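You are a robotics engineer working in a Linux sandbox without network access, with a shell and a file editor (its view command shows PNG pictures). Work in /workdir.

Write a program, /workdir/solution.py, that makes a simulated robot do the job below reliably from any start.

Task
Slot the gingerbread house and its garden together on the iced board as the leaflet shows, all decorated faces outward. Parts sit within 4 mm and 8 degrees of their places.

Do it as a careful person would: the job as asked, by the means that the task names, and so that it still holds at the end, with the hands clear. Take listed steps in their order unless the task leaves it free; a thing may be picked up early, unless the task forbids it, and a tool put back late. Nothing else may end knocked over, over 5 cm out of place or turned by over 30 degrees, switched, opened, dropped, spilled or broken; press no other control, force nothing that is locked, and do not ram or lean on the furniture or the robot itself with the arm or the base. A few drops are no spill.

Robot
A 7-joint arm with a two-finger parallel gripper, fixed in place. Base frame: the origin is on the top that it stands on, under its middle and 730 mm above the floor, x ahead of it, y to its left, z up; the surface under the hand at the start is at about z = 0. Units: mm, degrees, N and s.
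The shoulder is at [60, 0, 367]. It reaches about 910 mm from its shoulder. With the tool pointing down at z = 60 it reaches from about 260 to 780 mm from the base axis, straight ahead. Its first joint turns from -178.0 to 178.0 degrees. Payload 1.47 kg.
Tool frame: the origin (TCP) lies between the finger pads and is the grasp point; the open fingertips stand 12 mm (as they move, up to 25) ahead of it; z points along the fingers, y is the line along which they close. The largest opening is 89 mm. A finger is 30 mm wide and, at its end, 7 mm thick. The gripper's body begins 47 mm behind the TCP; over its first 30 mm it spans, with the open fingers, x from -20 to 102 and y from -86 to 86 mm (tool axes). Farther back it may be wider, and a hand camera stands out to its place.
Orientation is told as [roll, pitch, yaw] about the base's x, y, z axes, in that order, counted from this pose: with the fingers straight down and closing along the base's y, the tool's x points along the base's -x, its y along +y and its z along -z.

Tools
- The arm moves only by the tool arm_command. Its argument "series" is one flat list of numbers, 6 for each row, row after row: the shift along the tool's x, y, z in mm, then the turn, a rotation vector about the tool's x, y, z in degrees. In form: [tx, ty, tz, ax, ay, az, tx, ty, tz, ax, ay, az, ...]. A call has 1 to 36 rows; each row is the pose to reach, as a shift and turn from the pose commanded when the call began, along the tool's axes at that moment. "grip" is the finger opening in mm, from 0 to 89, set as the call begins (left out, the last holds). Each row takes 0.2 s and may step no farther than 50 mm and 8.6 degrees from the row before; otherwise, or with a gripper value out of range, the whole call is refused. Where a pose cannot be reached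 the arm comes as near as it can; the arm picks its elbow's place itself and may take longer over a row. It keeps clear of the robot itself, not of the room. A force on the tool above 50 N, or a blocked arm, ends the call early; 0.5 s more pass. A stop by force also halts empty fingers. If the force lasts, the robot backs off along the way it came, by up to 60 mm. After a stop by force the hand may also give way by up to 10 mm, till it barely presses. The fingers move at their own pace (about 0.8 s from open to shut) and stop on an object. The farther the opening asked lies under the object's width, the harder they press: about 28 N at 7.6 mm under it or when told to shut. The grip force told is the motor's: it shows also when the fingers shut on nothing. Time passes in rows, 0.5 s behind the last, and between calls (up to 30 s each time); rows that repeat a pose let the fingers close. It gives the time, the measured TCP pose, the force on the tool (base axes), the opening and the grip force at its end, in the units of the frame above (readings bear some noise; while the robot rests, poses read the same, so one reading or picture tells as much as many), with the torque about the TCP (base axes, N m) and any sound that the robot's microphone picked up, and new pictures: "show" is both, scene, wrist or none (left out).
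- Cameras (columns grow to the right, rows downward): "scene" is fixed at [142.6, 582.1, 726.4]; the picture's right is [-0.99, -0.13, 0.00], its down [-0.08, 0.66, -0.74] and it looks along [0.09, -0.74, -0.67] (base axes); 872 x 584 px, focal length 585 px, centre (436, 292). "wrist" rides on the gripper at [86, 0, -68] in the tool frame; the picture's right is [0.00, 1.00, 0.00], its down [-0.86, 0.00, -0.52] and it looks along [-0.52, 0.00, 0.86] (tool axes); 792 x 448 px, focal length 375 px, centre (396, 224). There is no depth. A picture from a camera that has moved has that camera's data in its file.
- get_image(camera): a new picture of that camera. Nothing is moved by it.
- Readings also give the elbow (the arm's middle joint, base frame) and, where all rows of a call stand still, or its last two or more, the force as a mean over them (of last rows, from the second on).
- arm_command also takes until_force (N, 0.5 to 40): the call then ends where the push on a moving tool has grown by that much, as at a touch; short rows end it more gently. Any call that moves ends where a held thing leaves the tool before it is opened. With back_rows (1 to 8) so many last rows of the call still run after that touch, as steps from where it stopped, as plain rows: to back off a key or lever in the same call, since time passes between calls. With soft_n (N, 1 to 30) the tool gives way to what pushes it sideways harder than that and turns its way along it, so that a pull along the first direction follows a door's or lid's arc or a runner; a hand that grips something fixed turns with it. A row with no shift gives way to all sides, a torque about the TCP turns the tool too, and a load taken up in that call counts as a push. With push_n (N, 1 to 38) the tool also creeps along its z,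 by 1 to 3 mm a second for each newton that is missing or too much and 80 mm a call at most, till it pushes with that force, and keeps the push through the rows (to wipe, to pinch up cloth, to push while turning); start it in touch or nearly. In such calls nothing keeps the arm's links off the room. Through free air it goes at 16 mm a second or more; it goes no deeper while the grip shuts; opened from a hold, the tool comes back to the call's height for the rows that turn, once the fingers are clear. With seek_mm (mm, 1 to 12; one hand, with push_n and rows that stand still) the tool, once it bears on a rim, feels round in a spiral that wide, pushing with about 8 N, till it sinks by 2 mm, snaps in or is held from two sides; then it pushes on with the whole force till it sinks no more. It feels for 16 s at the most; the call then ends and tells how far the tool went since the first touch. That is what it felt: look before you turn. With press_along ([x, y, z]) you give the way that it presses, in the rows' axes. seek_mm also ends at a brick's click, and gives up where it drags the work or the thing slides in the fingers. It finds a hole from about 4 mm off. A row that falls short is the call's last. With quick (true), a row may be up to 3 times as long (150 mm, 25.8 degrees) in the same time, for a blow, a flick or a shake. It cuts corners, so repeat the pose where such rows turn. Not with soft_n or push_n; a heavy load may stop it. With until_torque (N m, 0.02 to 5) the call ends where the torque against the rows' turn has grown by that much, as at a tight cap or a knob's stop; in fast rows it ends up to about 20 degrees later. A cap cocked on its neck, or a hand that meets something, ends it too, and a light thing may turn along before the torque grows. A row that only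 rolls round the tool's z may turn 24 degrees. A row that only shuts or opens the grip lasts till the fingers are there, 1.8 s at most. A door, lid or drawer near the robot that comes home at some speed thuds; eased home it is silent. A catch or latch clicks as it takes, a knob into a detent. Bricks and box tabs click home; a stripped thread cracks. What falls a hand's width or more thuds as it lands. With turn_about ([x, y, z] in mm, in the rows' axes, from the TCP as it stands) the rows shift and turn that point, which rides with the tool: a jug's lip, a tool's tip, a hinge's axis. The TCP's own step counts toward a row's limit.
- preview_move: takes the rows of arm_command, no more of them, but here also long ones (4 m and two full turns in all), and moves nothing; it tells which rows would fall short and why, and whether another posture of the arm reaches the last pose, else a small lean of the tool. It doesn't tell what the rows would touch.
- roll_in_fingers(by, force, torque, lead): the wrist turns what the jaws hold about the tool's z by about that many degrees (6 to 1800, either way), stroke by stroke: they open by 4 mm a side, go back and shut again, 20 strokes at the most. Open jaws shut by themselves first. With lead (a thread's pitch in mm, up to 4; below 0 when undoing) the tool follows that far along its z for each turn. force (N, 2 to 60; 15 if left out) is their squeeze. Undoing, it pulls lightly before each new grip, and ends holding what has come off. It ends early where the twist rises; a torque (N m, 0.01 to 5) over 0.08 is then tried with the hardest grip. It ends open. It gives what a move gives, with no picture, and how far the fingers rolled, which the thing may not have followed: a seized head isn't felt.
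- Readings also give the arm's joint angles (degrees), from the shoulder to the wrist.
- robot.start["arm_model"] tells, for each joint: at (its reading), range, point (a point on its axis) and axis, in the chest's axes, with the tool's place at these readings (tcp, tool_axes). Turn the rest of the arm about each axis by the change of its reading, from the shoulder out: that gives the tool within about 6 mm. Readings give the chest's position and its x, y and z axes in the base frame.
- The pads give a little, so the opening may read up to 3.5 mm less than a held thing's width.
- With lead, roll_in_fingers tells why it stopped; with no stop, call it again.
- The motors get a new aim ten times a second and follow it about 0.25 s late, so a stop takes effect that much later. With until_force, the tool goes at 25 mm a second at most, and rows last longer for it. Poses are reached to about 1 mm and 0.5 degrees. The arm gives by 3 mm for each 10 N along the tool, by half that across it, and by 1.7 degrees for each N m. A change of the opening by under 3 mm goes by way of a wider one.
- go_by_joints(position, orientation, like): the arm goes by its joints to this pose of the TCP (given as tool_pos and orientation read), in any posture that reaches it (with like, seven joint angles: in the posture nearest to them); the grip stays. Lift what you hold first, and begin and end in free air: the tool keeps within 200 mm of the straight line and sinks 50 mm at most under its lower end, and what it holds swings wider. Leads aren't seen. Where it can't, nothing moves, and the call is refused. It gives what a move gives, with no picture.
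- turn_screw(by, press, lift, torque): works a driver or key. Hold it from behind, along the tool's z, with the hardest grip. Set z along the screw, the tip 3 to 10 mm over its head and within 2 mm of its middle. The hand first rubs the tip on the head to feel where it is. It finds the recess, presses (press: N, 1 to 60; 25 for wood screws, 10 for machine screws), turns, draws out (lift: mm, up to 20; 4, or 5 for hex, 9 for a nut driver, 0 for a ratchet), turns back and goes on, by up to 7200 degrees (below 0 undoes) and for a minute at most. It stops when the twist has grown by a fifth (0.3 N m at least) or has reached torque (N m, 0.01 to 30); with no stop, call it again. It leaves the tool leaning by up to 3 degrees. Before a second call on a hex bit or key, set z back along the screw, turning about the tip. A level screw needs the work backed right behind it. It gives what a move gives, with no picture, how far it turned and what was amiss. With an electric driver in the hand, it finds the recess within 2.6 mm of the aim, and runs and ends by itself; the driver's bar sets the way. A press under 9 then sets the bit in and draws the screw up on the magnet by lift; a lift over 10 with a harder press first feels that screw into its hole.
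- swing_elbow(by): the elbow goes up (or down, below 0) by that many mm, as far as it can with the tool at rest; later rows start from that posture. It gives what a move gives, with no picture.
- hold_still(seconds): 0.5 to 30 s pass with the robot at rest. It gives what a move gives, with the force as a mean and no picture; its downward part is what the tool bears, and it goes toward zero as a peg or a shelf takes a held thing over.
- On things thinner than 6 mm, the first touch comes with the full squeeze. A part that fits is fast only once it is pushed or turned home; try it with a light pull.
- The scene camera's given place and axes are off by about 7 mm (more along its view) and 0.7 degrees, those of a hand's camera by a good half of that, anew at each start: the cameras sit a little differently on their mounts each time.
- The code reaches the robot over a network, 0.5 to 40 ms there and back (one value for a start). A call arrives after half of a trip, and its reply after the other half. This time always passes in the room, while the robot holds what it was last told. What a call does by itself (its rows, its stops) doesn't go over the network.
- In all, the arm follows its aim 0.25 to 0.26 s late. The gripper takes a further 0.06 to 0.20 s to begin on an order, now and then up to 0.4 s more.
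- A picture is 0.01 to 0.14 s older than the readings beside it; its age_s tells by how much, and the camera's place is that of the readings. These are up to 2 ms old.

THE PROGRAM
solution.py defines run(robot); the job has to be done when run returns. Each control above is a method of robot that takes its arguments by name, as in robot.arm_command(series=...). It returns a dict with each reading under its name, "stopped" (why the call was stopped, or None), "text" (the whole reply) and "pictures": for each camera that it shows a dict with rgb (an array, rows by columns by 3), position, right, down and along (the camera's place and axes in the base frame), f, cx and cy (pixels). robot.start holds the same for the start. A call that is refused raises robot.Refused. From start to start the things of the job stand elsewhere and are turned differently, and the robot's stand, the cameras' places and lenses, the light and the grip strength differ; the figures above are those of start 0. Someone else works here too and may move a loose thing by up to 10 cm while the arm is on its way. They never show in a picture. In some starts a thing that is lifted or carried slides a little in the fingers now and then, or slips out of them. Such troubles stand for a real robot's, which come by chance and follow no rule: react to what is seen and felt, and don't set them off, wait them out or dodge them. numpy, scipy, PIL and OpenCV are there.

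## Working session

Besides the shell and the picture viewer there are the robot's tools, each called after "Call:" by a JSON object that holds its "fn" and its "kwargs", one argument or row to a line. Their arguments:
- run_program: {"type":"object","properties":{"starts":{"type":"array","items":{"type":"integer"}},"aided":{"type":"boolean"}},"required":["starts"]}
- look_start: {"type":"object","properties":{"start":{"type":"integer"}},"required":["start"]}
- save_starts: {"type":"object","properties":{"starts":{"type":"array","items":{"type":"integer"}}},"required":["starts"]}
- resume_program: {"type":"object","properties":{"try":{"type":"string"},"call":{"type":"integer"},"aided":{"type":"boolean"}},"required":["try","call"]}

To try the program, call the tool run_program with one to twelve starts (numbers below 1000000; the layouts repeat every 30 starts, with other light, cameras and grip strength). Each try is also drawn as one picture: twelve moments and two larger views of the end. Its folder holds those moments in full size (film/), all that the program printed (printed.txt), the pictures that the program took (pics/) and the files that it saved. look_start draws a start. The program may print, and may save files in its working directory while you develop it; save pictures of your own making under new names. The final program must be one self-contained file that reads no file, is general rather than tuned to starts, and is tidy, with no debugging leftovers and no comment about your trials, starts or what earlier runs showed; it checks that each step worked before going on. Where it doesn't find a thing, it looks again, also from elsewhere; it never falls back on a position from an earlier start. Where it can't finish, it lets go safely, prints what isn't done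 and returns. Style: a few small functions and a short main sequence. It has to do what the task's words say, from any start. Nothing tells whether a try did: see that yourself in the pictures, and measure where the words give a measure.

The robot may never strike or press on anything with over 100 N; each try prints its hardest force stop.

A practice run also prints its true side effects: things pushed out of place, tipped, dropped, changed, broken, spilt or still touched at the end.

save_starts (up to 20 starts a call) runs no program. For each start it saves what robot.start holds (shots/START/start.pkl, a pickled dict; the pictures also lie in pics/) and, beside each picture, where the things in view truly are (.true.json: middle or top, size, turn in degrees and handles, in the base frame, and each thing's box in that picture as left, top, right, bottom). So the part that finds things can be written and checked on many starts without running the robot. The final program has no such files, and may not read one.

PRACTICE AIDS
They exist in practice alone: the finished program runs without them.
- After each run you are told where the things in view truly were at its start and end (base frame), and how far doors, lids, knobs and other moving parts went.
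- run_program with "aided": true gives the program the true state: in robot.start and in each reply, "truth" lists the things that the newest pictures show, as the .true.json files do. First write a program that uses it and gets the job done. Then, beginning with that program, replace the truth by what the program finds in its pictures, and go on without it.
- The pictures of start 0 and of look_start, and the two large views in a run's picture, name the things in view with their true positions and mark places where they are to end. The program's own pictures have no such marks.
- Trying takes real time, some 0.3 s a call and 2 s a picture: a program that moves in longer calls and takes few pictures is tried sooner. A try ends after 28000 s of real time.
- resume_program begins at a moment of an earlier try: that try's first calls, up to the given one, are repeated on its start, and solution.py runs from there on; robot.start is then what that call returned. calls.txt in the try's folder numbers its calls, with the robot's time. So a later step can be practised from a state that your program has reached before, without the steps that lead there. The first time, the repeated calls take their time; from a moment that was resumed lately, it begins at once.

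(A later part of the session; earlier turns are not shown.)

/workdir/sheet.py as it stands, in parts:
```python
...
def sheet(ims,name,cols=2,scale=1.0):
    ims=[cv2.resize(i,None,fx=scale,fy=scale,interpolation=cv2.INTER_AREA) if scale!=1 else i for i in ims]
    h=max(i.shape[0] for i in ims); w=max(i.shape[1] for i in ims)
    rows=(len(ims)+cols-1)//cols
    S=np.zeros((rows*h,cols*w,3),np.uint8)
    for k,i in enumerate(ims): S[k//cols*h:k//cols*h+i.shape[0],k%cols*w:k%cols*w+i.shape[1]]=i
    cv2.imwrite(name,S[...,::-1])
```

```bash
cd /workdir; cat src/b_vision.py
```

```text
# ---------------------------------------------------------------- seeing

def finger(side, opening):
    outline = np.array([(-2, 28), (10, 28), (11, 18), (18, 17), (22, -12), (45, -30), (-2, -30)])
    return Solid(UNKNOWN, (outline + [opening / 2, 0]) * [side, 1], 36, pose(yaw=90))


def sample(image, pixels, outside=np.nan, how=cv2.INTER_LINEAR):
    """The image at a two-dimensional array of pixels."""
    return cv2.remap(image, pixels.astype(np.float32), None, how, borderValue=outside)


class View:
    """A picture, reduced to its warmth: low on icing and racks, higher on wood, highest on biscuit."""
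    FINE = 3

    def __init__(self, picture, hidden=()):
        self.rgb = np.asarray(picture["rgb"], np.float32)
        red, green, blue = np.log(self.rgb + 6).transpose(2, 0, 1)
        self.warmth = red - blue + 3 * np.maximum(green - red - 0.15, 0)
        self.brightness = green
        self.camera = np.eye(4)
        self.camera[:3] = np.transpose([picture[k] for k in ("right", "down", "along", "position")])
        self.focal, self.centre = picture["f"], np.array([picture["cx"], picture["cy"]]) - 0.5
        self.hidden = hidden

    def project(self, points, place, mount):
        seen = apply(inv(self.camera @ mount) @ place, points)
        return self.centre + self.focal * seen[..., :2] / np.maximum(seen[..., 2:], 5)

    def render(self, solids, mount):
        """The class that each pixel would show, on a finer grid; solids are (solid, place, floor)."""
        image = np.full(np.array(self.warmth.shape) * self.FINE, WOOD, np.uint8)
        for solid, place, floor in sorted([*solids, *self.hidden], key=lambda s: s[0].kind):
            faces = np.maximum(apply(place, solid.faces), [-np.inf, -np.inf, floor])
            near, far = np.round(self.project(faces, np.eye(4), mount) * self.FINE * 8).astype(np.int32)
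            sides = np.stack([near, far, np.roll(far, 1, 0), np.roll(near, 1, 0)], axis=1)
            for polygon in (near, far, *sides):
                cv2.fillPoly(image, [polygon], solid.kind, shift=3)
        return image

    def classes(self, image, pixels):
        return sample(image, pixels * self.FINE, UNKNOWN, cv2.INTER_NEAREST)

    def match(self, solids, place, image, mount, reach):
        """Finds the silhouette of the solids within so many pixels of where it is expected.

        Gives the points (in the frame of place), the normals and the pixels where they were found,
        and how many were looked for.
        """
        points, tangents, kinds = [], [], []
        for solid, at, floor in solids:
            clear = apply(at, solid.points)[:, 2] > floor + 2
            points.append(apply(inv(place) @ at, solid.points[clear]))
            tangents.append(solid.tangents[clear] @ (inv(place) @ at)[:3, :3].T)
            kinds.append(np.full(clear.sum(), solid.kind))
        points, tangents, kinds = map(np.concatenate, (points, tangents, kinds))
        pixels = self.project(points, place, mount)
        normals = (self.project(points + tangents, place, mount) - pixels) @ [[0, 1], [-1, 0]]
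        normals /= norm(normals, axis=1, keepdims=True) + 1e-9
        steps = np.array([-3, -0.5, 0.5, 3])[:, None]
        a, b, c, d = self.classes(image, pixels[:, None] + normals[:, None] * steps).T.astype(int)
        edge = (a == b) & (c == d) & (b != c) & (np.maximum(b, c) < UNKNOWN) & ((b == kinds) | (c == kinds))
        points, pixels, normals = points[edge], pixels[edge], (normals * np.sign(c - b)[:, None])[edge]
        if not edge.any():
            return points, normals, pixels, 0
        steps = np.arange(-reach - 1.5, reach + 1.6, 0.5)
        profile = sample(self.warmth, pixels[:, None] + normals[:, None] * steps[:, None])
        rise = np.nan_to_num(profile[:, 6:] - profile[:, :-6]) * (1 - 0.4 * (steps[3:-3] / reach) ** 2)
        pixels = pixels + normals * steps[3 + rise.argmax(axis=1), None]
        offset = self.halfway(pixels, normals)
        found = (rise.max(axis=1) > 0.2) & (abs(offset) < 1.5)
        return points[found], normals[found], (pixels + normals * offset[:, None])[found], len(found)

    def halfway(self, pixels, normals):
        """How far along each normal the colour is halfway between that of the two sides."""
        steps = np.linspace(-3, 3, 13)
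        colours = sample(self.rgb, pixels[:, None] + normals[:, None] * steps[:, None], [np.nan] * 3)
        first, last = colours[:, :2].mean(axis=1), colours[:, -2:].mean(axis=1)
        shares = np.einsum("nkc,nc->nk", colours[:, 2:-2] - first[:, None], last - first)
        shares /= ((last - first) ** 2).sum(axis=1, keepdims=True) + 1
        return (0.5 - np.clip(shares, 0, 1)).sum(axis=1) * 0.5


def solids_on(stand, parts):
    """What a stand and its parts add to a picture, as View.render takes it."""
    return ([(solid, stand.place, -np.inf) for solid in stand.slabs]
            + [(p.solid, stand.place @ p.seat, stand.top) for p in parts if p.stand is stand])


def probes(stand, parts):
    """Points on and around a stand, by what they should show and by their height."""
    rim = stand.slabs[-1].points[::12, :2]
    inward = np.sign(rim) * (abs(rim) > abs(rim).max(axis=0) - 8)
    found = {("raised", stand.top): [rim - 7 * inward, rim * 0.6], ("table", 5): [rim + 16 * inward]}
    for x, y, yaw, length in stand.slots:
        along = np.outer(np.arange(4 - length / 2, length / 2, 6), [1, 0, 0])
        found.setdefault(("slot", stand.top), []).append(apply(pose(x, y, yaw=yaw), along)[:, :2])
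    for part in (p for p in parts if p.stand is stand):
        points = apply(part.seat, part.solid.points[::2] * [0.7, 0, 1])
        for level in (40, 70, 100, 130):
            found.setdefault(("biscuit", level), []).append(points[abs(points[:, 2] - level) < 6, :2])
    return {key: np.vstack(points) for key, points in found.items()}


class Eyes:
    """Finds the stands in wrist pictures, and learns how that camera sits on its mount."""
    CELL = 5.0
    GRID = np.mgrid[-150:850:CELL, -900:900:CELL].transpose(1, 2, 0)

    def __init__(self, stands, parts):
        self.stands, self.parts = stands, parts
        self.mount = np.eye(4)
        self.wood = None

    def scenery(self):
        return [s for stand in self.stands if stand.place is not None for s in solids_on(stand, self.parts)]

    def from_above(self, view, image, height):
        """An image that goes with the view, laid out on the grid at that height."""
        pixels = view.project(np.insert(self.GRID, 2, height, axis=2), np.eye(4), self.mount)
        return np.where(view.classes(view.render([], self.mount), pixels) == UNKNOWN, np.nan, sample(image, pixels))

    def evidence(self, views, kind, height):
        """A map of the table: above 0 where the views show that kind of thing, below where they don't."""
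        maps = []
        for view in views:
            grey, biscuit = view.warmth < self.wood - 0.27, view.warmth > self.wood + 0.3
            dark = cv2.morphologyEx(view.brightness, cv2.MORPH_BLACKHAT, np.ones((25, 25))) > 0.3
            image = {"raised": 2.0 * (grey | biscuit) - 1, "table": 1 - 2.0 * grey - biscuit,
                     "slot": 2.0 * dark - 1, "biscuit": 2.0 * biscuit - 1}[kind]
            maps.append(self.from_above(view, image.astype(np.float32), height))
        return np.nansum(maps, axis=0) / np.maximum(np.isfinite(maps).sum(axis=0), 1)

    def candidates(self, views, stand):
        """The three places that suit the stand best, with their scores; near its last place, if it has one."""
        points = probes(stand, self.parts)
        maps = {key: np.pad(self.evidence(views, *key), 50).astype(np.float32) for key in points}
        rows, columns = self.GRID.shape[:2]
        yaws, allowed = np.arange(0, 360, 4), True
        if stand.place is not None:
            yaws = heading(stand.place[:, 0]) + np.arange(-60, 61, 4)
            allowed = norm(self.GRID - stand.place[:2, 3], axis=2) < 170
        ranked = []
        for yaw in yaws:
            score = np.where(allowed, np.zeros((rows, columns)), -np.inf)
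            for key, group in points.items():
                cells = np.round(group @ pose(yaw=yaw)[:2, :2].T / self.CELL).astype(int) + 50
                count = sum(len(others) for (kind, _), others in points.items() if kind == key[0])
                score += sum(maps[key][i:i + rows, j:j + columns] for i, j in cells) / count
            ranked.append((score.max(), pose(*self.GRID.reshape(-1, 2)[score.argmax()], yaw=yaw)))
        best = []
        for score, place in sorted(ranked, key=lambda entry: -entry[0]):
            if all(norm(to_twist(inv(other) @ place)) > 20 for _, other in best):
                best.append((score, place))
        return best[:3]

    def search(self, views, stand):
        """Puts the stand where the views show it best."""
        if self.wood is None:
            self.wood = np.nanmedian([self.from_above(v, v.warmth, 0)[50:130] for v in views])
        results = []
        for score, stand.place in self.candidates(views, stand):
            self.fit(views, [stand], (12, 6))
            results.append((score + 3 * self.agreement(views, stand, within=3), stand.place))
        stand.place = max(results, key=lambda entry: entry[0])[1]

    def fit(self, views, stands, reaches, calibrate=False):
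        """Lays the stands' silhouettes onto the views, searching ever closer around them."""
        def unpack(x):
            places = [s.place @ pose(*step[:2], yaw=step[2]) for s, step in zip(stands, x.reshape(-1, 3))]
            return places, self.mount @ from_twist(x[-6:]) if calibrate else self.mount

        def misses(x):
            places, mount = unpack(x)
            return np.concatenate([((view.project(points, places[i], mount) - found) * normals).sum(axis=1)
                                   for view, i, (points, normals, found, _) in matches]
                                  + [0.1 * x, to_twist(mount) * np.repeat([0.1, 1.0], 3)])

        for reach in reaches:
            images = [view.render(self.scenery(), self.mount) for view in views]
            matches = [(view, i, view.match(solids_on(stand, self.parts), stand.place, image, self.mount, reach))
                       for view, image in zip(views, images) for i, stand in enumerate(stands)]
            result = least_squares(misses, np.zeros(3 * len(stands) + 6 * calibrate), loss="cauchy",
                                   f_scale=reach / 5, max_nfev=15)
            places, self.mount = unpack(result.x)
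            for stand, place in zip(stands, places):
                stand.place = place

    def agreement(self, views, stand, solids=None, within=1.5):
        """The share of a stand's silhouette, or of that of some solids on it, that the views show."""
        hits = sought = 0
        for view in views:
            points, normals, found, count = view.match(solids or solids_on(stand, self.parts), stand.place,
                                                       view.render(self.scenery(), self.mount), self.mount, 4)
            hits += (norm(view.project(points, stand.place, self.mount) - found, axis=1) < within).sum()
            sought += count
        return hits / max(sought, 20)
```

```bash
cd /workdir; cat src/c_arm.py src/d_plan.py
```

```text
# ---------------------------------------------------------------- the arm

SHOULDER = np.array([60.0, 0.0, 367.0])
FINGERS_DOWN = pose(pitch=180)
WRIST, FINGERTIP = 247.0, 25.0     # behind and ahead of the TCP
RING = 330.0                       # the wrist's radius while the arm swings or the hand turns
OPEN, PINCH = 15.0, 7.2            # just under a biscuit's thickness, as a harder squeeze breaks it


def tool_pose(reply):
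    return pose(*reply["tool_pos"], *reply["orientation"]) @ FINGERS_DOWN


def to_polar(tool):
    """The wrist's azimuth, radius and height, and the tool's lean, roll and yaw against that azimuth."""
    wrist = apply(tool, [0, 0, -WRIST]) - SHOULDER * [1, 1, 0]
    lean, roll, yaw = Rotation.from_matrix((tool @ FINGERS_DOWN)[:3, :3]).as_euler("yxz", degrees=True)
    return np.array([heading(wrist), norm(wrist[:2]), wrist[2], lean, roll, (yaw - heading(wrist)) % 360])


def from_polar(azimuth, radius, height, lean=0.0, roll=0.0, yaw=180.0):
    """At yaw 180 the camera is on the outside, and the last joint in the middle of its range."""
    return (pose(*SHOULDER[:2], yaw=azimuth) @ pose(radius, 0, height, roll=roll, yaw=yaw)
            @ pose(pitch=lean) @ FINGERS_DOWN @ pose(z=WRIST))


def raised(tool, height):
    """The pose lifted till the TCP is at that height, or as far as the arm reaches."""
    _, radius, wrist_height = to_polar(tool)[:3]
    ceiling = SHOULDER[2] + np.sqrt(max(705 ** 2 - radius ** 2, 0))
    return shifted(tool, [0, 0, max(0, min(height - tool[2, 3], ceiling - wrist_height))])


def line(start, end, step=30.0):
    """Poses along the straight way from start (left out) to end."""
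    twist = to_twist(inv(start) @ end)
    count = int(max(1, np.ceil(norm(twist[:3]) / step), np.ceil(norm(twist[3:]) / 7)))
    return [start @ from_twist(twist * (i + 1) / count) for i in range(count)]


def arc(start, end):
    """Poses from one polar form (left out) to another."""
    rough = [from_polar(*form) for form in np.linspace(start, end, 11)]
    count = 10 * max(max(norm(t[:3]) / 42, norm(t[3:]) / 7.5)
                     for t in (to_twist(inv(a) @ b) for a, b in zip(rough, rough[1:])))
    return [from_polar(*form) for form in np.linspace(start, end, int(count) + 2)[1:]]


class Arm:
    def __init__(self, robot):
        self.robot = robot
        self.load = None    # the solid in the fingers and its pose in the tool frame
        self.note(robot.start)

    def note(self, reply):
        self.reply, self.at = reply, tool_pose(reply)
        return reply

    def follow(self, path, **options):
        """Runs along the poses; tells whether it got through without a stop."""
        for first in range(0, len(path), 36):
            rows = [to_twist(inv(self.at) @ p) for p in path[first:first + 36]]
            if self.note(self.robot.arm_command(series=np.ravel(rows).tolist(), **options))["stopped"]:
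                return False
        return True

    def move(self, target, step=30.0, **options):
        return self.follow(line(self.at, target, step) + [target], **options)

    def settle(self, target):
        """Takes out what a move has left of its error."""
        for _ in range(3):
            error = to_twist(inv(self.at) @ target)
            if norm(error[:3]) < 0.35 and norm(error[3:]) < 0.25:
                break
            self.move(target)

    def travel(self, target, height):
        """Up to that height, around the base and down to the target."""
        up, over = raised(self.at, height), raised(target, height)
        start, end = to_polar(up), to_polar(over)
        path = line(self.at, up)
        if abs(end[0] - start[0]) > 30 or abs(end[5] - start[5]) > 40:
            inner = [to_polar(raised(from_polar(form[0], RING, *form[2:]), height)) for form in (start, end)]
            path += arc(start, inner[0]) + arc(*inner)
            start = inner[1]
            if self.load is None:
                self.follow(path)
                if abs(self.reply["joint angles"][2]) > 8:
                    self.swing_to(self.at)
                path = []
        return self.follow(path + arc(start, end) + line(over, target) + [target])

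    def swing_to(self, target):
        """By the joints, which also brings the elbow back on top after it has wandered."""
        azimuth, *_, yaw = to_polar(target)
        angles = Rotation.from_matrix((target @ FINGERS_DOWN)[:3, :3]).as_euler("xyz", degrees=True)
        try:
            self.note(self.robot.go_by_joints(position=target[:3, 3].tolist(), orientation=angles.tolist(),
                                              like=[azimuth, 0, 0, 120, 0, 60, 180 - yaw]))
        except self.robot.Refused:
            self.follow(arc(to_polar(self.at), to_polar(target)))

    def grip(self, opening):
        return self.note(self.robot.arm_command(series=[0.0] * 6, grip=opening))

    def look(self):
        self.note(self.robot.arm_command(series=[0.0] * 6, show="wrist"))
        hand = [(finger(side, self.reply["grip_width"]), self.at, -np.inf) for side in (-1, 1)]
        if self.load:
            hand.append((self.load[0], self.at @ self.load[1], -np.inf))
        return View(self.reply["pictures"]["wrist"], hand)


# ---------------------------------------------------------------- choosing a grasp

CRUISE = 310.0
# The hand as boxes in the tool frame: x from, x to, half its y, z from, z to.
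HAND = np.array([(-15, 15, 14, -18, 25), (-11, 11, 21, -18, 15), (-10, 10, 32, -47, -18), (-10, 10, 45, -47, -27),
                 (-10, 10, 60, -60, -33), (-20, 20, 55, -77, -47), (-37, 37, 55, -160, -77),
                 (-62, 105, 20, -120, -82), (65, 105, 45, -100, -47), (-48, 48, 48, -290, -160)], float)
PLINTH = slab(145, 178, 60, 110, 10).points + [-7, 68, 0]


def clearance(tool, points):
    """The gap between the hand and the nearest of the points."""
    x, y, z = apply(inv(tool), points).T[:, :, None]
    gaps = np.array([np.maximum(HAND[:, 0] - x, x - HAND[:, 1]), abs(y) - HAND[:, 2],
                     np.maximum(HAND[:, 3] - z, z - HAND[:, 4])])
    return (norm(np.maximum(gaps, 0), axis=0) + np.minimum(gaps.max(axis=0), 0)).min()


def ease(tool):
    """How far a pose lies inside the arm's reach, roughly in mm."""
    _, radius, height, _, _, yaw = to_polar(tool)
    return min((radius - 195) / 2, (710 - np.hypot(radius, min(height - SHOULDER[2], 0) or
                                                   height + 110 - SHOULDER[2])) / 2, 170 - abs(yaw - 180))


def grasps(part):
    """Tool poses in the part's frame, each with what it costs."""
    for side in (0, 180):
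        for lean in range(-50, 51, 5):
            camera_low = max(0, lean * (1 if side else -1) - 10)
            yield (pose(z=part.height - part.depth, pitch=lean) @ pose(z=FINGERTIP, yaw=side) @ FINGERS_DOWN,
                   0.1 * abs(lean) + 0.3 * camera_low)


def side_grasps():
    """A roof is taken by its overhang, where no finger comes between it and the house."""
    yield pose(68, 0, 45, pitch=27) @ pose(z=FINGERTIP) @ FINGERS_DOWN, 0


def plan(part, stand, seats, options, parts):
    """The grasp and the seat that leave the most room at both ends, and that room."""
    others = np.vstack([PLINTH] + [apply(p.stand.place @ p.seat, p.solid.points[::2])
                                   for p in parts if p is not part and p.stand])
    best = None
    for grasp, cost in options:
        for seat in seats:
            tools = part.stand.place @ part.seat @ grasp, stand.place @ seat @ grasp
            room = min(15, *map(ease, tools))
            if best is None or room - cost > best[0]:
                room = min(room, *(3 * clearance(tool, others) for tool in tools))
                if best is None or room - cost > best[0]:
                    best = room - cost, grasp, seat, room
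    return best[1:]
```

```bash
cd /workdir; cat src/e_task.py src/z_dev.py; cat dev.py rd.py sheet.py t12.py
```

```text
# ---------------------------------------------------------------- the job

class Trouble(Exception):
    """A step did not work."""


def overview(stand, yaw=180):
    """A pose from which the wrist camera takes in a whole stand."""
    offset = stand.place[:2, 3] - SHOULDER[:2]
    lean = np.clip((norm(offset) - 400) / 12, 0, 25) if yaw == 180 else 10
    radius = norm(offset) + (38 - 9 * lean) * (yaw == 180)
    return from_polar(heading(offset), np.clip(radius, 225, 640), 540, lean, 0, yaw)


class Builder:
    def __init__(self, robot):
        self.arm = Arm(robot)
        self.stands, self.parts = make_kit()
        self.board = self.stands[0]
        self.eyes = Eyes(self.stands, self.parts)

    def survey(self):
        """Finds the board and the racks, and calibrates the wrist camera on them."""
        arm, views = self.arm, []
        arm.move(raised(arm.at, 400))
        for azimuth in np.array([-66, -22, 22, 66]) * (1 if arm.at[1, 3] < 0 else -1):
            arm.swing_to(from_polar(azimuth, 248, 647, lean=33))
            views.append(arm.look())
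        for stand in self.stands:
            self.eyes.search(views, stand)
        arm.grip(OPEN)
        for stand in sorted(self.stands, key=lambda s: norm(s.place[:2, 3] - arm.at[:2, 3])):
            for yaw in (90, 180, 270) if stand is self.board else (180,):
                arm.travel(overview(stand, yaw), CRUISE)
                views.append(arm.look())
        self.eyes.fit(views, self.stands, (14, 7, 3, 2.5), calibrate=True)
        log("survey", to_twist(self.eyes.mount), [self.eyes.agreement(views[4:], s) for s in self.stands])

    def sight(self, stand):
        """Corrects a stand's place from one picture; tells whether it was there."""
        view, before = self.arm.look(), stand.place
        self.eyes.fit([view], [stand], (6, 3, 2.5))
        share = self.eyes.agreement([view], stand)
        log("  sight", stand.name, share, to_twist(inv(before) @ stand.place)[[0, 1, 5]])
        if share < 0.55:
            stand.place = before
            return None
        return view

    def find_again(self, stand):
        views = []
        for yaw in (180, 90, 270):
            self.arm.travel(overview(stand, yaw), CRUISE)
            views.append(self.arm.look())
            before = stand.place
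            self.eyes.search(views, stand)
            self.eyes.fit(views, [stand], (3, 2.5))
            log("  find again", stand.name, self.eyes.agreement(views, stand), to_twist(inv(before) @ stand.place)[[0, 1, 5]])
            if self.eyes.agreement(views, stand) > 0.65:
                return
            stand.place = before
        raise Trouble(f"the {stand.name} is not to be found")

    def pinch(self):
        """Closes just enough to hold a biscuit; the fingers move in steps, so it may take several goes."""
        for attempt in range(12):
            reply = self.arm.grip(PINCH)
            log("  pinch", reply["grip_width"], reply["grip_force"])
            if reply["grip_force"] >= 2.8:
                return
            self.arm.grip(12 + 0.37 * attempt)
        raise Trouble("the fingers get no hold")

    def pick(self, part, grasp):
        arm, stand = self.arm, part.stand
        arm.travel(shifted(stand.place @ part.seat @ grasp, [0, 0, 100]), CRUISE)
        if not self.sight(stand):
            self.find_again(stand)
            return self.pick(part, grasp)
        target = stand.place @ part.seat @ grasp
        arm.move(shifted(target, [0, 0, 70]))
        if not arm.move(target, 5, until_force=3):
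            raise Trouble(f"the fingers met something above the {part.name}")
        arm.settle(target)
        self.pinch()
        grasp = inv(stand.place @ part.seat) @ arm.at
        log("  grasp", to_twist(inv(target) @ arm.at))
        part.stand, arm.load = None, (part.solid, inv(grasp))
        arm.move(shifted(arm.at, [0, 0, 16]), 4)
        arm.move(shifted(arm.at, [0, 0, 84]), 20)
        arm.look()
        log("  lifted", arm.reply["grip_width"], arm.reply["grip_force"], arm.reply["stopped"])
        return grasp

    def insert(self, part, stand, seat, grasp):
        arm = self.arm
        way = seat[:3, 1] * -1 if abs(seat[2, 1]) > 0.1 else np.array([0, 0, 1.0])
        travel = part.travel if stand is self.board else 12

        def tool(gap, aside=(0, 0, 0)):
            return stand.place @ pose(*(way * gap + aside)) @ seat @ grasp

        arm.travel(raised(tool(travel + 12), CRUISE), CRUISE)
        if not self.sight(stand):
            self.find_again(stand)
            arm.travel(raised(tool(travel + 12), CRUISE), CRUISE)
        arm.move(shifted(tool(travel + 12), [0, 0, 40]), 25)
        self.sight(stand)
        log("  carried", arm.reply["grip_width"], arm.reply["grip_force"])
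        arm.move(tool(travel + 12), 5, until_force=3)
        arm.move(tool(travel + 3), 5, until_force=3)
        arm.settle(tool(travel + 3))
        arm.move(tool(-2), 1.5, until_force=2.5)
        miss = (inv(stand.place) @ (arm.at - tool(0)))[:3, 3]
        log("  insert", miss, arm.reply["contact_force"], arm.reply["stopped"])
        if miss @ way > 2.5:
            arm.look()
            raise Trouble(f"the {part.name} does not go in")
        arm.grip(OPEN)
        part.stand, part.seat, arm.load = stand, seat, None
        if way[2] < 0.9:
            arm.move(arm.at @ pose(z=-55), 5, until_force=3)
        arm.move(shifted(arm.at, [0, 0, 40]), 10)
        arm.move(shifted(arm.at, [0, 0, 60]))
        view = self.sight(stand)
        if view:
            log("  placed", self.eyes.agreement([view], stand, [(part.solid, stand.place @ seat, stand.top)]))

    def transfer(self, part, stand, seats, options):
        grasp, seat, room = plan(part, stand, seats, options, self.parts)
        log(part.name, "room", room, "lean", to_polar(grasp)[3])
        self.insert(part, stand, seat, self.pick(part, grasp))

    def fit_in(self, part):
        options = grasps(part)
        if part.outline is ROOF:
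            turn = pose(yaw=0 if part.goal[1, 0] > 0 else 180)
            if turn[0, 0] < 0:
                self.transfer(part, part.stand, [pose(0, 19.5, 6, yaw=180)], options)
            options = [(turn @ grasp, cost) for grasp, cost in side_grasps()]
        self.transfer(part, self.board, [part.goal] + [part.goal @ pose(yaw=180)] * part.two_faced, options)


def run(robot):
    builder = Builder(robot)
    try:
        builder.survey()
        for part in builder.parts:
            builder.fit_in(part)
    except Trouble as trouble:
        print("Not finished:", trouble)


import pickle, builtins
_LOG=[]; _LOOKS=[]; _B=[]
def _fmt(a):
    if isinstance(a,(float,np.floating)): return '%.2f'%a
    if isinstance(a,(list,tuple,np.ndarray)): return '['+' '.join(_fmt(b) for b in a)+']'
    return str(a)
def log(*a):
    _LOG.append('%6.1f #%d '%(_B[0].arm.reply['clock'],len(_LOOKS))+' '.join(map(_fmt,a)))
_init=Builder.__init__
def _i(self,robot): _init(self,robot); _B.append(self)
Builder.__init__=_i
_look=Arm.look
def _l(self,*a,**k):
    v=_look(self,*a,**k); b=_B[0]
    _LOOKS.append(dict(at=self.at,grip=self.reply['grip_width'],q=self.reply['joint angles'],args=(a,k),pic={c:{k:x for k,x in p.items() if k!='rgb'} for c,p in self.reply['pictures'].items()},
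        places=[s.place for s in b.stands],parts=[(b.stands.index(p.stand) if p.stand else None,p.seat) for p in b.parts],load=self.load and self.load[1],mount=b.eyes.mount,wood=b.eyes.wood,truth=self.reply.get('truth')))
    return v
Arm.look=_l
_note=Arm.note
def _n(self,reply):
    r=_note(self,reply)
    if _B:
        t=reply.get('text','')
        if 'heard' in t: log('  HEARD',t[t.index('heard'):][:80].replace('\n',' '))
        if 'reach' in t or 'short' in t: log('  SHORT',t[:230].replace('\n',' '))
        elif reply.get('stopped') and 'force on the tool changed' not in reply['stopped']: log('  STOP',reply['stopped'][:150])
    return r
Arm.note=_n
_run=run
def run(robot):
    try: _run(robot)
    finally:
        open('log.txt','w').write('\n'.join(_LOG)+'\n'); pickle.dump(_LOOKS,open('looks.pkl','wb'))
        print('clock',_B[0].arm.reply['clock'],'last:',_LOG[-1][:150] if _LOG else '')
import pickle,numpy as np,cv2,time
from sheet import sheet
for f in ('a_model','b_vision','c_arm'): exec(open(f'src/{f}.py').read())
BIGP=[(GABLE,0,97.5,6),(GABLE,0,58.5,6),(ROOF,0,19.5,6),(ROOF,0,-19.5,6),(WALL,0,-58.5,7),(WALL,0,-97.5,7)]
SMALLP=[(RIDGE,0,72,6),(POINTED,-85,24,6),(POINTED,0,24,6),(FORKED,85,24,7),(FORKED,85,-24,7),(MAN,-85,-24,6),(SNOWMAN,0,-24,6),(FENCE,-85,-72,7),(FENCE,0,-72,7),(CHIMNEY,85,-72,6)]
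def load(s):
    L,F,TT=pickle.load(open(f'runs/015_start{s}/log.pkl','rb'))
    F={'board':F['board'],'big':F['big']@pose(y=-58.5),'small':F['small']@pose(y=-72)}
    V=[]
    for l in L:
        v=View(l['pic'],[(finger(k,l['grip']),l['at'],-np.inf) for k in (-1,1)]); v.tag=l['tag']; v.at=l['at']; V.append(v)
    return V,F
def overlay(v,image,gain=1.6,k=1):
    im=cv2.resize(np.clip(v.rgb*gain,0,255).astype('u1'),None,fx=3,fy=3,interpolation=cv2.INTER_CUBIC)
    im=np.roll(im,(-1,-1),(0,1))
    e=(image!=np.roll(image,1,0))|(image!=np.roll(image,1,1))
    im[e]=(0,255,255); return im
exec(open('dev.py').read())
import glob,os
def looks(run):
    L=pickle.load(open(f'runs/{run}/looks.pkl','rb'))
    for cam in ('wrist','scene'):
        fs=sorted(glob.glob(f'runs/{run}/pics/*_{cam}.png'),key=lambda f:int(os.path.basename(f).split('_')[0]))[1:]
        for l,f in zip([l for l in L if cam in l['pic']],fs): l['pic'][cam]['file']=f
    return [None]+L
def img(l,cam='wrist'): return cv2.imread(l['pic'][cam]['file'])[...,::-1]
def bright(i,g=1.6): return np.clip(i*g,0,255).astype('u1')
import pickle,sys,cv2,numpy as np
def sheet(ims,name,cols=2,scale=1.0):
    ims=[cv2.resize(i,None,fx=scale,fy=scale,interpolation=cv2.INTER_AREA) if scale!=1 else i for i in ims]
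    h=max(i.shape[0] for i in ims); w=max(i.shape[1] for i in ims)
    rows=(len(ims)+cols-1)//cols
    S=np.zeros((rows*h,cols*w,3),np.uint8)
    for k,i in enumerate(ims): S[k//cols*h:k//cols*h+i.shape[0],k%cols*w:k%cols*w+i.shape[1]]=i
    cv2.imwrite(name,S[...,::-1])
exec(open('dev.py').read()); exec(open('src/d_plan.py').read())
from lay2 import poses
np.set_printoptions(precision=0,suppress=True,linewidth=200)
def setup(s):
    P=poses(s); stands,parts=make_kit()
    for st,k,cy in zip(stands,('board','big','small'),(0,-58.5,-72)): st.place=pose(*P[k][0],yaw=P[k][1])@pose(y=cy)
    return stands,parts
if __name__=='__main__':
  for s in range(30):
    stands,parts=setup(s); b=stands[0]; o='%2d'%s
    front=min(apply(b.place,[[-115,-82.4,0],[115,-82.4,0]])[:,0])
    if front<200: b.place=shifted(b.place,[min(46,200-front),0,0])
    for p in parts:
        if p.outline is ROOF:
            p.seat=pose(0,19.5,6,yaw=0 if 'right' in p.name else 180); opts=[(pose(yaw=0 if 'right' in p.name else 180)@g,c) for g,c in side_grasps()]
        else: opts=grasps(p)
        g,seat,room=plan(p,b,[p.goal]+[p.goal@pose(yaw=180)]*p.two_faced,opts,parts)
        o+=' %3d/%-3d'%(room,to_polar(g)[3]); p.stand=b; p.seat=seat
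    print(o)
```

View /workdir/start0/pics/000_scene.png

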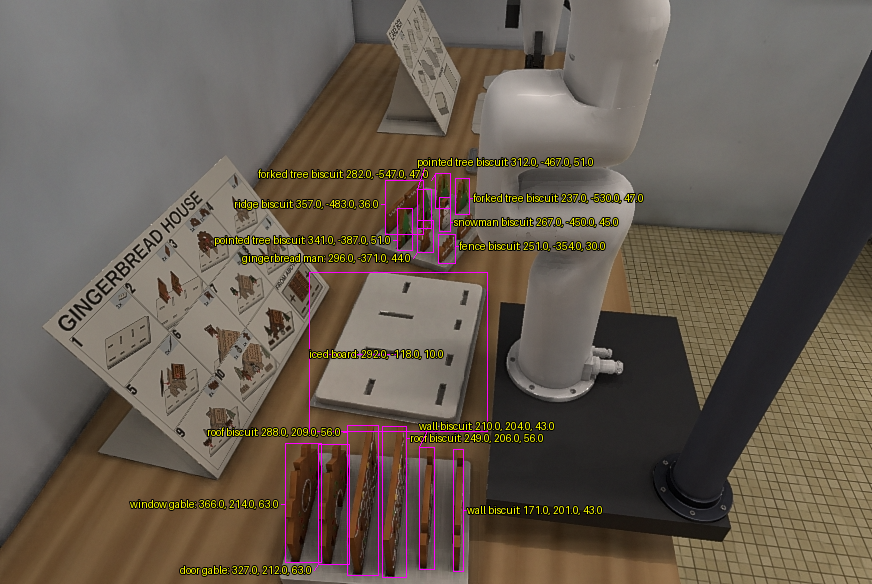

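```bash
cd /workdir; ls v | head -100; ls runs | tail -30; cat lay2.py t14.py; python3 t14.py; cat shots/0/pics/*scene.true.json | head -60
```

```text
R.pkl
R2.pkl
R3.pkl
a.png
a8.png
b1.png
g1.png
g2.png
g3.png
g5.png
grip.png
m.png
sc0.png
sc1.png
sc2.png
sc3.png
sc4.png
013_start17
014_start17
015_start13
015_start14
015_start16
015_start17
015_start21
015_start26
015_start7
015_start9
016_start13
016_start17
016_start19
016_start26
017_start14
017_start19
017_start26
018_start107
018_start137
018_start14
018_start17
019_start14
019_start17
019_start19
020_start0
020_start17
020_start19
020_start20
020_start4
020_start6
from lay import *
def poses(s):
    T=truth(s); b=[t for t in T if t['name']=='iced board'][0]; out={'board':(np.array(b['centre'][:2]+[0.]),b['yaw'])}
    for lay,nm in ((BIG,'big'),(SMALL,'small')):
        for ref in lay:
            if len(lay[ref])==1 and any(t['name']==ref for t in T):
                r=[t for t in T if t['name']==ref][0]; out[nm]=((np.array(r['centre'])-Rz(r['yaw'])@np.r_[lay[ref][0],0])*[1,1,0],r['yaw']); break
    return out
def clear(p,yaw,hx=22,hy=58):
    g=np.array([[a,b,0] for a in np.linspace(-hx,hx,5) for b in np.linspace(-hy,hy,9)])@Rz(yaw).T+p
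    d=np.maximum(np.array([-142,-100])-g[:,:2],g[:,:2]-np.array([128,237]))
    return np.where((d<0).all(1),d.max(1),np.linalg.norm(np.maximum(d,0),axis=1)).min()
if __name__=='__main__':
  for s in range(30):
    P=poses(s); out='%2d'%s
    for lay,nm in ((BIG,'big'),(SMALL,'small')):
        o,y=P[nm]
        for n,L in lay.items():
            for l in L:
                p=o+Rz(y)@np.r_[l,0]; r=np.hypot(p[0]-60,p[1]); c=clear(p,y)
                if c<15 or r<205: out+=' | %s%s (%d,%d) r%d%s'%(n[:5],l,p[0],p[1],r,' C%d'%c if c<15 else '')
    print(out)
exec(open('t12.py').read().split("if __name__")[0])
import json,glob
for s in range(30):
    stands,parts=setup(s); b=stands[0]; T=[]
    for f in glob.glob(f'shots/{s}/pics/*.true.json'):
        t=json.load(open(f)); T+=t if isinstance(t,list) else t['things']
    L=[t for t in T if 'leaflet' in t['name']]; Pl=[t for t in T if 'pillar' in t['name']]
    rel=lambda m:'(%4.0f %4.0f %3.0f)'%tuple(to_twist(inv(b.place)@m)[[0,1,5]])
    front=apply(b.place,[[-115,-82.4,0],[-42,-82.4,0],[42,-82.4,0],[115,-82.4,0]])
    print('%2d'%s,'board %4.0f %4.0f %4.0f'%(*b.place[:2,3],heading(b.place[:,0])),'front',' '.join('%3.0f,%-4.0f'%tuple(p[:2]) for p in front[[0,3]]),'L',rel(stands[1].place),'S',rel(stands[2].place),'leaf',rel(pose(*L[0]['centre'],yaw=L[0]['yaw']))+str(L[0]['size']) if L and s<2 else rel(pose(*L[0]['centre'],yaw=L[0]['yaw'])) if L else '-')
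 0 board  292 -118  -94 front 218,2    202,-227 L (-323  -46   8) S ( 340   21 -16) leaf -
 1 board  278   28  -88 front 192,140  200,-90  L (-287  -35  -4) S ( 315  -85   1) leaf -
 2 board  282   51  -87 front 194,162  206,-68  L (-282  -31   0) S ( 371   45   8) leaf -
 3 board  279   40  -98 front 213,165  181,-62  L (-299  -94   9) S ( 375   -0  16) leaf -
 4 board  248  240  -88 front 162,352  170,122  L (-319   33  -2) S ( 342   56 -16) leaf -
 5 board  264   34  -99 front 201,160  165,-67  L (-315  -32  20) S ( 361   19  26) leaf -
 6 board  251  251  -88 front 165,363  173,133  L (-283   64  -5) S ( 369   58 -13) leaf -
 7 board  262  235  -98 front 196,360  164,133  L (-304  -80  -5) S ( 342   44  31) leaf -
 8 board  252  331  -83 front 156,435  184,207  L (-332   35 -10) S ( 348    9   7) leaf -
 9 board  445 -168  137 front 585,-186 417,-29  L (-302  -49 -10) S ( 333 -157 -21) leaf -
10 board  260  -67  -87 front 172,44   184,-186 L (-311   11  -2) S ( 353  -53  24) leaf -
11 board  271   43  -83 front 175,147  203,-81  L (-302  -44  -7) S ( 339 -174 -15) leaf -
12 board  267  221  -89 front 183,335  187,105  L (-325  -85   1) S ( 334    2 -21) leaf -
13 board  500   93 -135 front 523,233  360,70   L (-303  -71  19) S ( 342  -19  25) leaf -
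14 board  241  220  -91 front 161,336  157,106  L (-315   82  -7) S ( 311   87   1) leaf -
15 board  297  142  -86 front 207,251  223,22   L (-297  -52   0) S ( 349 -114 -16) leaf -
16 board  292   47  -88 front 206,159  214,-71  L (-287  -91  -7) S ( 347 -144 -16) leaf ( 108  264  -1)
17 board  405   73 -139 front 438,211  264,60   L (-314    9   4) S ( 352  130  20) leaf -
18 board  260  -50  -94 front 186,70   170,-159 L (-295   37   9) S ( 360   53  25) leaf -
19 board  312  243  -87 front 224,354  236,124  L (-310  -65  -3) S ( 328  -59  -7) leaf -
20 board  253  230  -84 front 159,336  183,107  L (-294  -19  -6) S ( 367    5 -36) leaf -
21 board  263 -123  -86 front 173,-14  189,-243 L (-279   96  -8) S ( 358   20  -6) leaf -
22 board  268  123  -88 front 182,235  190,5    L (-311   -4 -17) S ( 346  -65  14) leaf (  76  247   1)
23 board  270  -68  -96 front 200,55   176,-174 L (-308   41  10) S ( 331   -1  -2) leaf -
24 board  266  342  -86 front 176,451  192,222  L (-292  -33   3) S ( 358   41   0) leaf -
25 board  261   -4  -85 front 169,103  189,-126 L (-306   25  -3) S ( 323 -147   6) leaf -
26 board  291 -261  -86 front 201,-152 217,-381 L (-318   59   0) S ( 348 -100  12) leaf -
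27 board  280   -9  -94 front 206,111  190,-118 L (-311  -57  -1) S ( 366  -27  17) leaf -
28 board  309  -15  -89 front 225,99   229,-131 L (-310 -115  -9) S ( 358   -5  30) leaf -
29 board  311  239  -87 front 223,350  235,120  L (-302  -91   5) S ( 375  -48  22) leaf -
{"time_s": 0.0, "things": [{"name": "iced board", "centre": [292.0, -118.0, 10.0], "size": [330.0, 235.0, 19.0], "yaw": -94.0, "tilt": 0, "foot_top_z": [0.0, 19.0], "box": [309, 272, 487, 431]}, {"name": "ridge biscuit", "centre": [357.0, -483.0, 36.0], "size": [150.0, 8.0, 60.0], "yaw": -110.0, "tilt": 0, "foot_top_z": [6.0, 66.0], "box": [385, 180, 423, 234]}, {"name": "door gable", "centre": [327.0, 212.0, 63.0], "size": [130.0, 8.0, 114.0], "yaw": -86.0, "tilt": 0, "foot_top_z": [6.0, 120.0], "box": [318, 444, 349, 564]}, {"name": "window gable", "centre": [366.0, 214.0, 63.0], "size": [130.0, 8.0, 114.0], "yaw": -86.0, "tilt": 0, "foot_top_z": [6.0, 120.0], "box": [285, 443, 321, 562]}, {"name": "chimney biscuit", "centre": [192.0, -513.0, 36.0], "size": [42.0, 8.0, 60.0], "yaw": -110.0, "tilt": 0, "foot_top_z": [6.0, 66.0]}, {"name": "gingerbread man", "centre": [296.0, -371.0, 44.0], "size": [51.0, 8.0, 76.0], "yaw": -110.0, "tilt": 0, "foot_top_z": [6.0, 82.0], "box": [417, 220, 433, 252]}, {"name": "snowman biscuit", "centre": [267.0, -450.0, 45.0], "size": [40.0, 8.0, 78.0], "yaw": -110.0, "tilt": 0, "foot_top_z": [6.0, 84.0], "box": [439, 197, 450, 231]}, {"name": "wall biscuit", "centre": [171.0, 201.0, 43.0], "size": [130.0, 8.0, 71.0], "yaw": -86.0, "tilt": 0, "foot_top_z": [7.0, 78.0], "box": [453, 449, 463, 571]}, {"name": "roof biscuit", "centre": [249.0, 206.0, 56.0], "size": [150.0, 8.0, 100.0], "yaw": -86.0, "tilt": 0, "foot_top_z": [6.0, 106.0], "box": [382, 426, 406, 577]}, {"name":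 "forked tree biscuit", "centre": [237.0, -530.0, 47.0], "size": [56.0, 8.0, 79.0], "yaw": -110.0, "tilt": 0, "foot_top_z": [7.0, 86.0], "box": [455, 178, 469, 214]}, {"name": "pointed tree biscuit", "centre": [341.0, -387.0, 51.0], "size": [56.0, 8.0, 90.0], "yaw": -110.0, "tilt": 0, "foot_top_z": [6.0, 96.0], "box": [397, 208, 412, 250]}, {"name": "fence biscuit", "centre": [251.0, -354.0, 30.0], "size": [60.0, 8.0, 46.0], "yaw": -110.0, "tilt": 0, "foot_top_z": [7.0, 53.0], "box": [438, 234, 455, 263]}, {"name": "wall biscuit", "centre": [210.0, 204.0, 43.0], "size": [130.0, 8.0, 71.0], "yaw": -86.0, "tilt": 0, "foot_top_z": [7.0, 78.0], "box": [419, 447, 434, 569]}, {"name": "roof biscuit", "centre": [288.0, 209.0, 56.0], "size": [150.0, 8.0, 100.0], "yaw": -86.0, "tilt": 0, "foot_top_z": [6.0, 106.0], "box": [347, 425, 378, 575]}, {"name": "forked tree biscuit", "centre": [282.0, -547.0, 47.0], "size": [56.0, 8.0, 79.0], "yaw": -110.0, "tilt": 0, "foot_top_z": [7.0, 86.0], "box": [435, 173, 450, 208]}, {"name": "pointed tree biscuit", "centre": [312.0, -467.0, 51.0], "size": [56.0, 8.0, 90.0], "yaw": -110.0, "tilt": 0, "foot_top_z": [6.0, 96.0], "box": [417, 189, 431, 228]}]}
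```

```bash
cd /workdir; ls runs; ls runs/016_start17/pics | head -80; cat runs/016_start17/log.txt | head -80; cat src/collect.py
```

```text
003_start0
004_start0
005_start0
006_start0
007_start0
007_start7
007_start9
008_start17
009_start17
010_start13
010_start17
011_start17
011_start47
012_start107
012_start137
012_start167
012_start17
012_start77
013_start17
014_start17
015_start13
015_start14
015_start16
015_start17
015_start21
015_start26
015_start7
015_start9
016_start13
016_start17
016_start19
016_start26
017_start14
017_start19
017_start26
018_start107
018_start137
018_start14
018_start17
019_start14
019_start17
019_start19
020_start0
020_start17
020_start19
020_start20
020_start4
020_start6
000_scene.json
000_scene.png
000_wrist.json
000_wrist.png
004_wrist.json
004_wrist.png
006_wrist.json
006_wrist.png
008_wrist.json
008_wrist.png
012_wrist.json
012_wrist.png
016_wrist.json
016_wrist.png
021_wrist.json
021_wrist.png
026_wrist.json
026_wrist.png
031_wrist.json
031_wrist.png
036_wrist.json
036_wrist.png
039_wrist.json
039_wrist.png
050_wrist.json
050_wrist.png
053_wrist.json
053_wrist.png
055_wrist.json
055_wrist.png
064_wrist.json
064_wrist.png
  50.1 #9 survey [3.21 1.87 4.60 0.01 0.30 0.19] [0.90 0.86 0.94]
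  50.1 #9 left wall room 15 lean -0.00
  55.3 #10   sight large rack 0.92 [0.37 0.03 0.04]
  63.7 #10   pinch 8.10 3.40
  63.7 #10   grasp [0.92 0.02 0.10 0.10 -0.10 -0.01]
  67.6 #11   lifted 8.10 2.60 None
  74.7 #12   sight board 1.00 [0.11 0.19 0.03]
  77.6 #13   sight board 1.00 [-0.04 -0.47 -0.02]
  77.6 #13   carried 8.10 3.20
  85.9 #13   insert [-0.27 -0.30 7.50] [0.00 0.00 -1.80] stopped in row 7: the force on the tool changed by as much as was asked; the commanded pose now lies on the row's line, as far along as the tool got
import pickle
def run(robot):
    arm=Arm(robot); L=[]; T={}
    def snap(tag,cam='wrist'):
        arm.note(robot.hold_still(seconds=.5))
        r=robot.get_image(camera=cam); L.append(dict(tag=tag,pic=r['pictures'][cam],at=arm.at,grip=arm.reply['grip_width'],q=arm.reply['joint angles']))
        for t in r['truth']: T[(t['name'],tuple(t['centre']))]=t
    for t in robot.start['truth']: T[(t['name'],tuple(t['centre']))]=t
    z0=arm.at[2,3]
    if z0<400: arm.move(shifted(arm.at,[0,0,400-z0]))
    az0=polar(arm.at)[0]
    for az in sorted((-55,0,55),key=lambda a:a*np.sign(-az0)):
        arm.swing_to(around_base(az,346,445,pitch=22)); snap('survey')
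    TT=list(T.values()); b=[t for t in TT if t['name']=='iced board'][0]
    F={'board':pose(*b['centre'][:2],yaw=b['yaw'])}
    for k,lay,ref in (('big',BIG,'door gable'),('small',SMALL,'ridge biscuit')):
        o,yaw=fit(TT,lay,ref); F[k]=pose(*o,yaw=yaw)
    az,r,_,_=polar(F['board']); r=max(r,270)
    for yaw,rr,z,p in ((90,r,270,15),(180,r+10,250,15),(270,r,270,15)):
        arm.swing_to(around_base(az,rr,330,yaw,p)); arm.move(around_base(az,rr,z,yaw,p)); snap('cal'); arm.move(around_base(az,rr,330,yaw,p))
    arm.grip(14)
    if polar(F['board'])[1]>300:
        arm.swing_to(around_base(az,r,330))
        for x,y in ((-110,-80),(-110,40),(0,40),(0,-80),(110,-80),(110,40)):
            arm.move(F['board']@pose(x,y-90,130,pitch=25,yaw=270)@FINGERS_DOWN); snap('close')
        arm.move(shifted(arm.at,[0,0,200]))
    for k,x,y,z in (('big',0,-117,185),('big',0,0,185),('small',0,0,160),('small',0,-96,160)):
        for s in (0,180):
            t=F[k]@pose(x,y,z,yaw=s)@FINGERS_DOWN
            if polar(t)[1]<230 or not 15<polar(t)[3]<345: continue
            arm.swing_to(shifted(t,[0,0,330-z])); arm.move(t); snap(k); arm.move(shifted(t,[0,0,330-z]))
    pickle.dump((L,F,TT),open('log.pkl','wb')); print('start z',z0,len(L))
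```

```bash
cd /workdir; ls runs/00[3-7]_start0/pics | head -120; ls pics | head; tail -30 runs/016_start17/log.txt | cut -c1-220
```

```text
runs/003_start0/pics:
000_scene.json
000_scene.png
000_wrist.json
000_wrist.png
005_wrist.json
005_wrist.png
007_wrist.json
007_wrist.png
009_wrist.json
009_wrist.png
012_wrist.json
012_wrist.png
014_wrist.json
014_wrist.png
016_wrist.json
016_wrist.png
018_wrist.json
018_wrist.png
021_wrist.json
021_wrist.png
023_wrist.json
023_wrist.png
025_wrist.json
025_wrist.png
028_wrist.json
028_wrist.png

runs/004_start0/pics:
000_scene.json
000_scene.png
000_wrist.json
000_wrist.png
005_wrist.json
005_wrist.png
007_wrist.json
007_wrist.png
010_wrist.json
010_wrist.png
012_wrist.json
012_wrist.png
014_wrist.json
014_wrist.png
016_wrist.json
016_wrist.png
018_wrist.json
018_wrist.png
022_wrist.json
022_wrist.png
024_wrist.json
024_wrist.png
026_wrist.json
026_wrist.png
029_wrist.json
029_wrist.png
031_wrist.json
031_wrist.png
033_wrist.json
033_wrist.png
037_wrist.json
037_wrist.png
039_wrist.json
039_wrist.png
041_wrist.json
041_wrist.png
044_wrist.json
044_wrist.png
046_wrist.json
046_wrist.png
048_wrist.json
048_wrist.png
054_scene.json
054_scene.png
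055_wrist.json
055_wrist.png
058_scene.json
058_scene.png
059_wrist.json
059_wrist.png
062_scene.json
062_scene.png
063_wrist.json
063_wrist.png
065_scene.json
065_scene.png

runs/005_start0/pics:
000_scene.json
000_scene.png
000_wrist.json
000_wrist.png
005_wrist.json
005_wrist.png
007_wrist.json
007_wrist.png
009_wrist.json
009_wrist.png
012_wrist.json
012_wrist.png
014_wrist.json
014_wrist.png
016_wrist.json
016_wrist.png
020_wrist.json
020_wrist.png
022_wrist.json
022_wrist.png
025_wrist.json
025_wrist.png
027_wrist.json
027_wrist.png
029_wrist.json
029_wrist.png
032_wrist.json
032_wrist.png
036_wrist.json
036_wrist.png
038_wrist.json
038_wrist.png
040_wrist.json
  50.1 #9 survey [3.21 1.87 4.60 0.01 0.30 0.19] [0.90 0.86 0.94]
  50.1 #9 left wall room 15 lean -0.00
  55.3 #10   sight large rack 0.92 [0.37 0.03 0.04]
  63.7 #10   pinch 8.10 3.40
  63.7 #10   grasp [0.92 0.02 0.10 0.10 -0.10 -0.01]
  67.6 #11   lifted 8.10 2.60 None
  74.7 #12   sight board 1.00 [0.11 0.19 0.03]
  77.6 #13   sight board 1.00 [-0.04 -0.47 -0.02]
  77.6 #13   carried 8.10 3.20
  85.9 #13   insert [-0.27 -0.30 7.50] [0.00 0.00 -1.80] stopped in row 7: the force on the tool changed by as much as was asked; the commanded pose now lies on the row's line, as far along as the tool got
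```

```bash
cd /workdir; python3 -c "
import glob,cv2
from sheet import sheet
fs=sorted(glob.glob('runs/003_start0/pics/*wrist.png'))[1:]
sheet([cv2.imread(f)[...,::-1] for f in fs],'v/m.png',cols=4,scale=0.5)
print(fs)"
```

```text
['runs/003_start0/pics/005_wrist.png', 'runs/003_start0/pics/007_wrist.png', 'runs/003_start0/pics/009_wrist.png', 'runs/003_start0/pics/012_wrist.png', 'runs/003_start0/pics/014_wrist.png', 'runs/003_start0/pics/016_wrist.png', 'runs/003_start0/pics/018_wrist.png', 'runs/003_start0/pics/021_wrist.png', 'runs/003_start0/pics/023_wrist.png', 'runs/003_start0/pics/025_wrist.png', 'runs/003_start0/pics/028_wrist.png']
```

View /workdir/v/m.png

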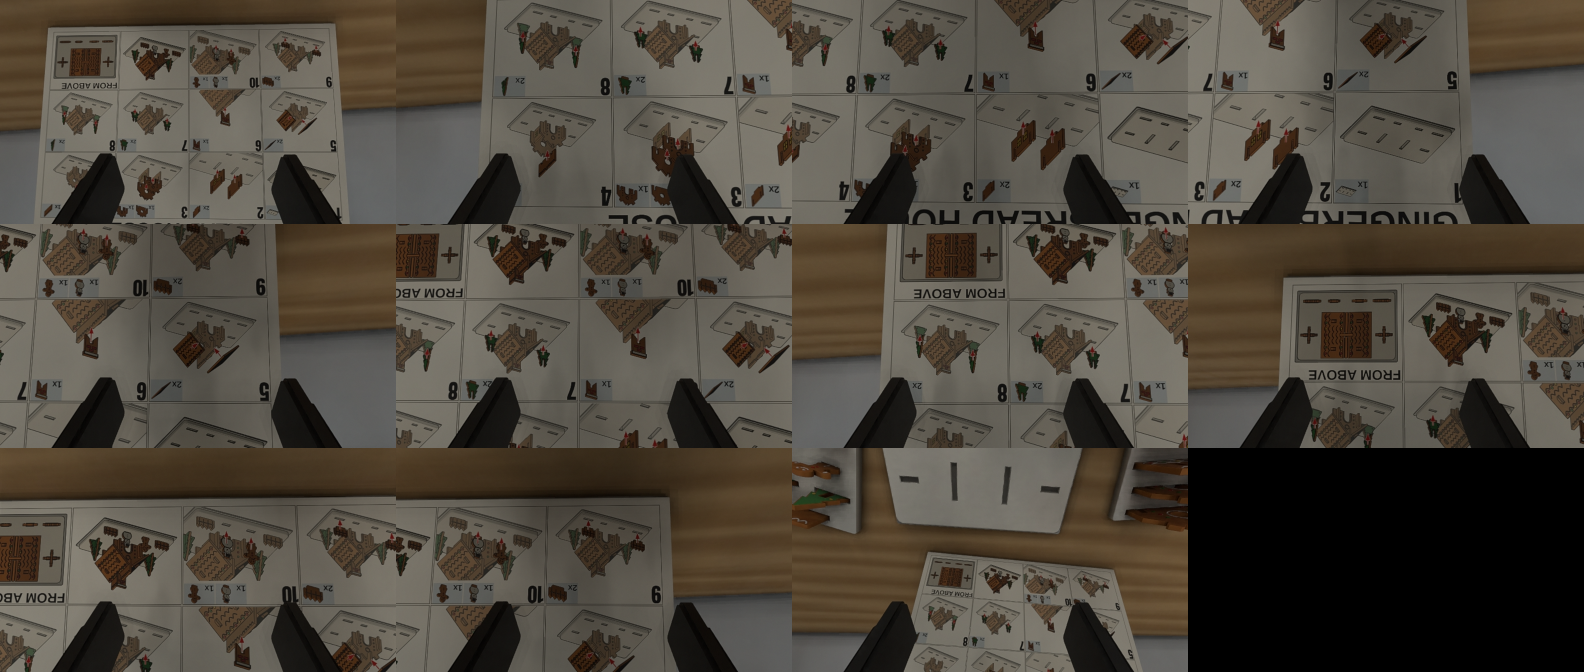

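```bash
cd /workdir; python3 -c "
import glob,cv2,numpy as np
from sheet import sheet
def g(n,x0,y0,x1,y1):
    i=cv2.imread('runs/003_start0/pics/%03d_wrist.png'%n)[y0:y1,x0:x1,::-1][::-1,::-1]
    return cv2.resize(np.clip(i*2.0,0,255).astype('u1'),(660,510),interpolation=cv2.INTER_CUBIC)
sheet([g(14,300,140,550,330),g(21,220,115,450,290),g(21,440,115,660,285),g(7,260,200,500,385)],'v/m.png',cols=2)
"
```

```text
(no output)
```

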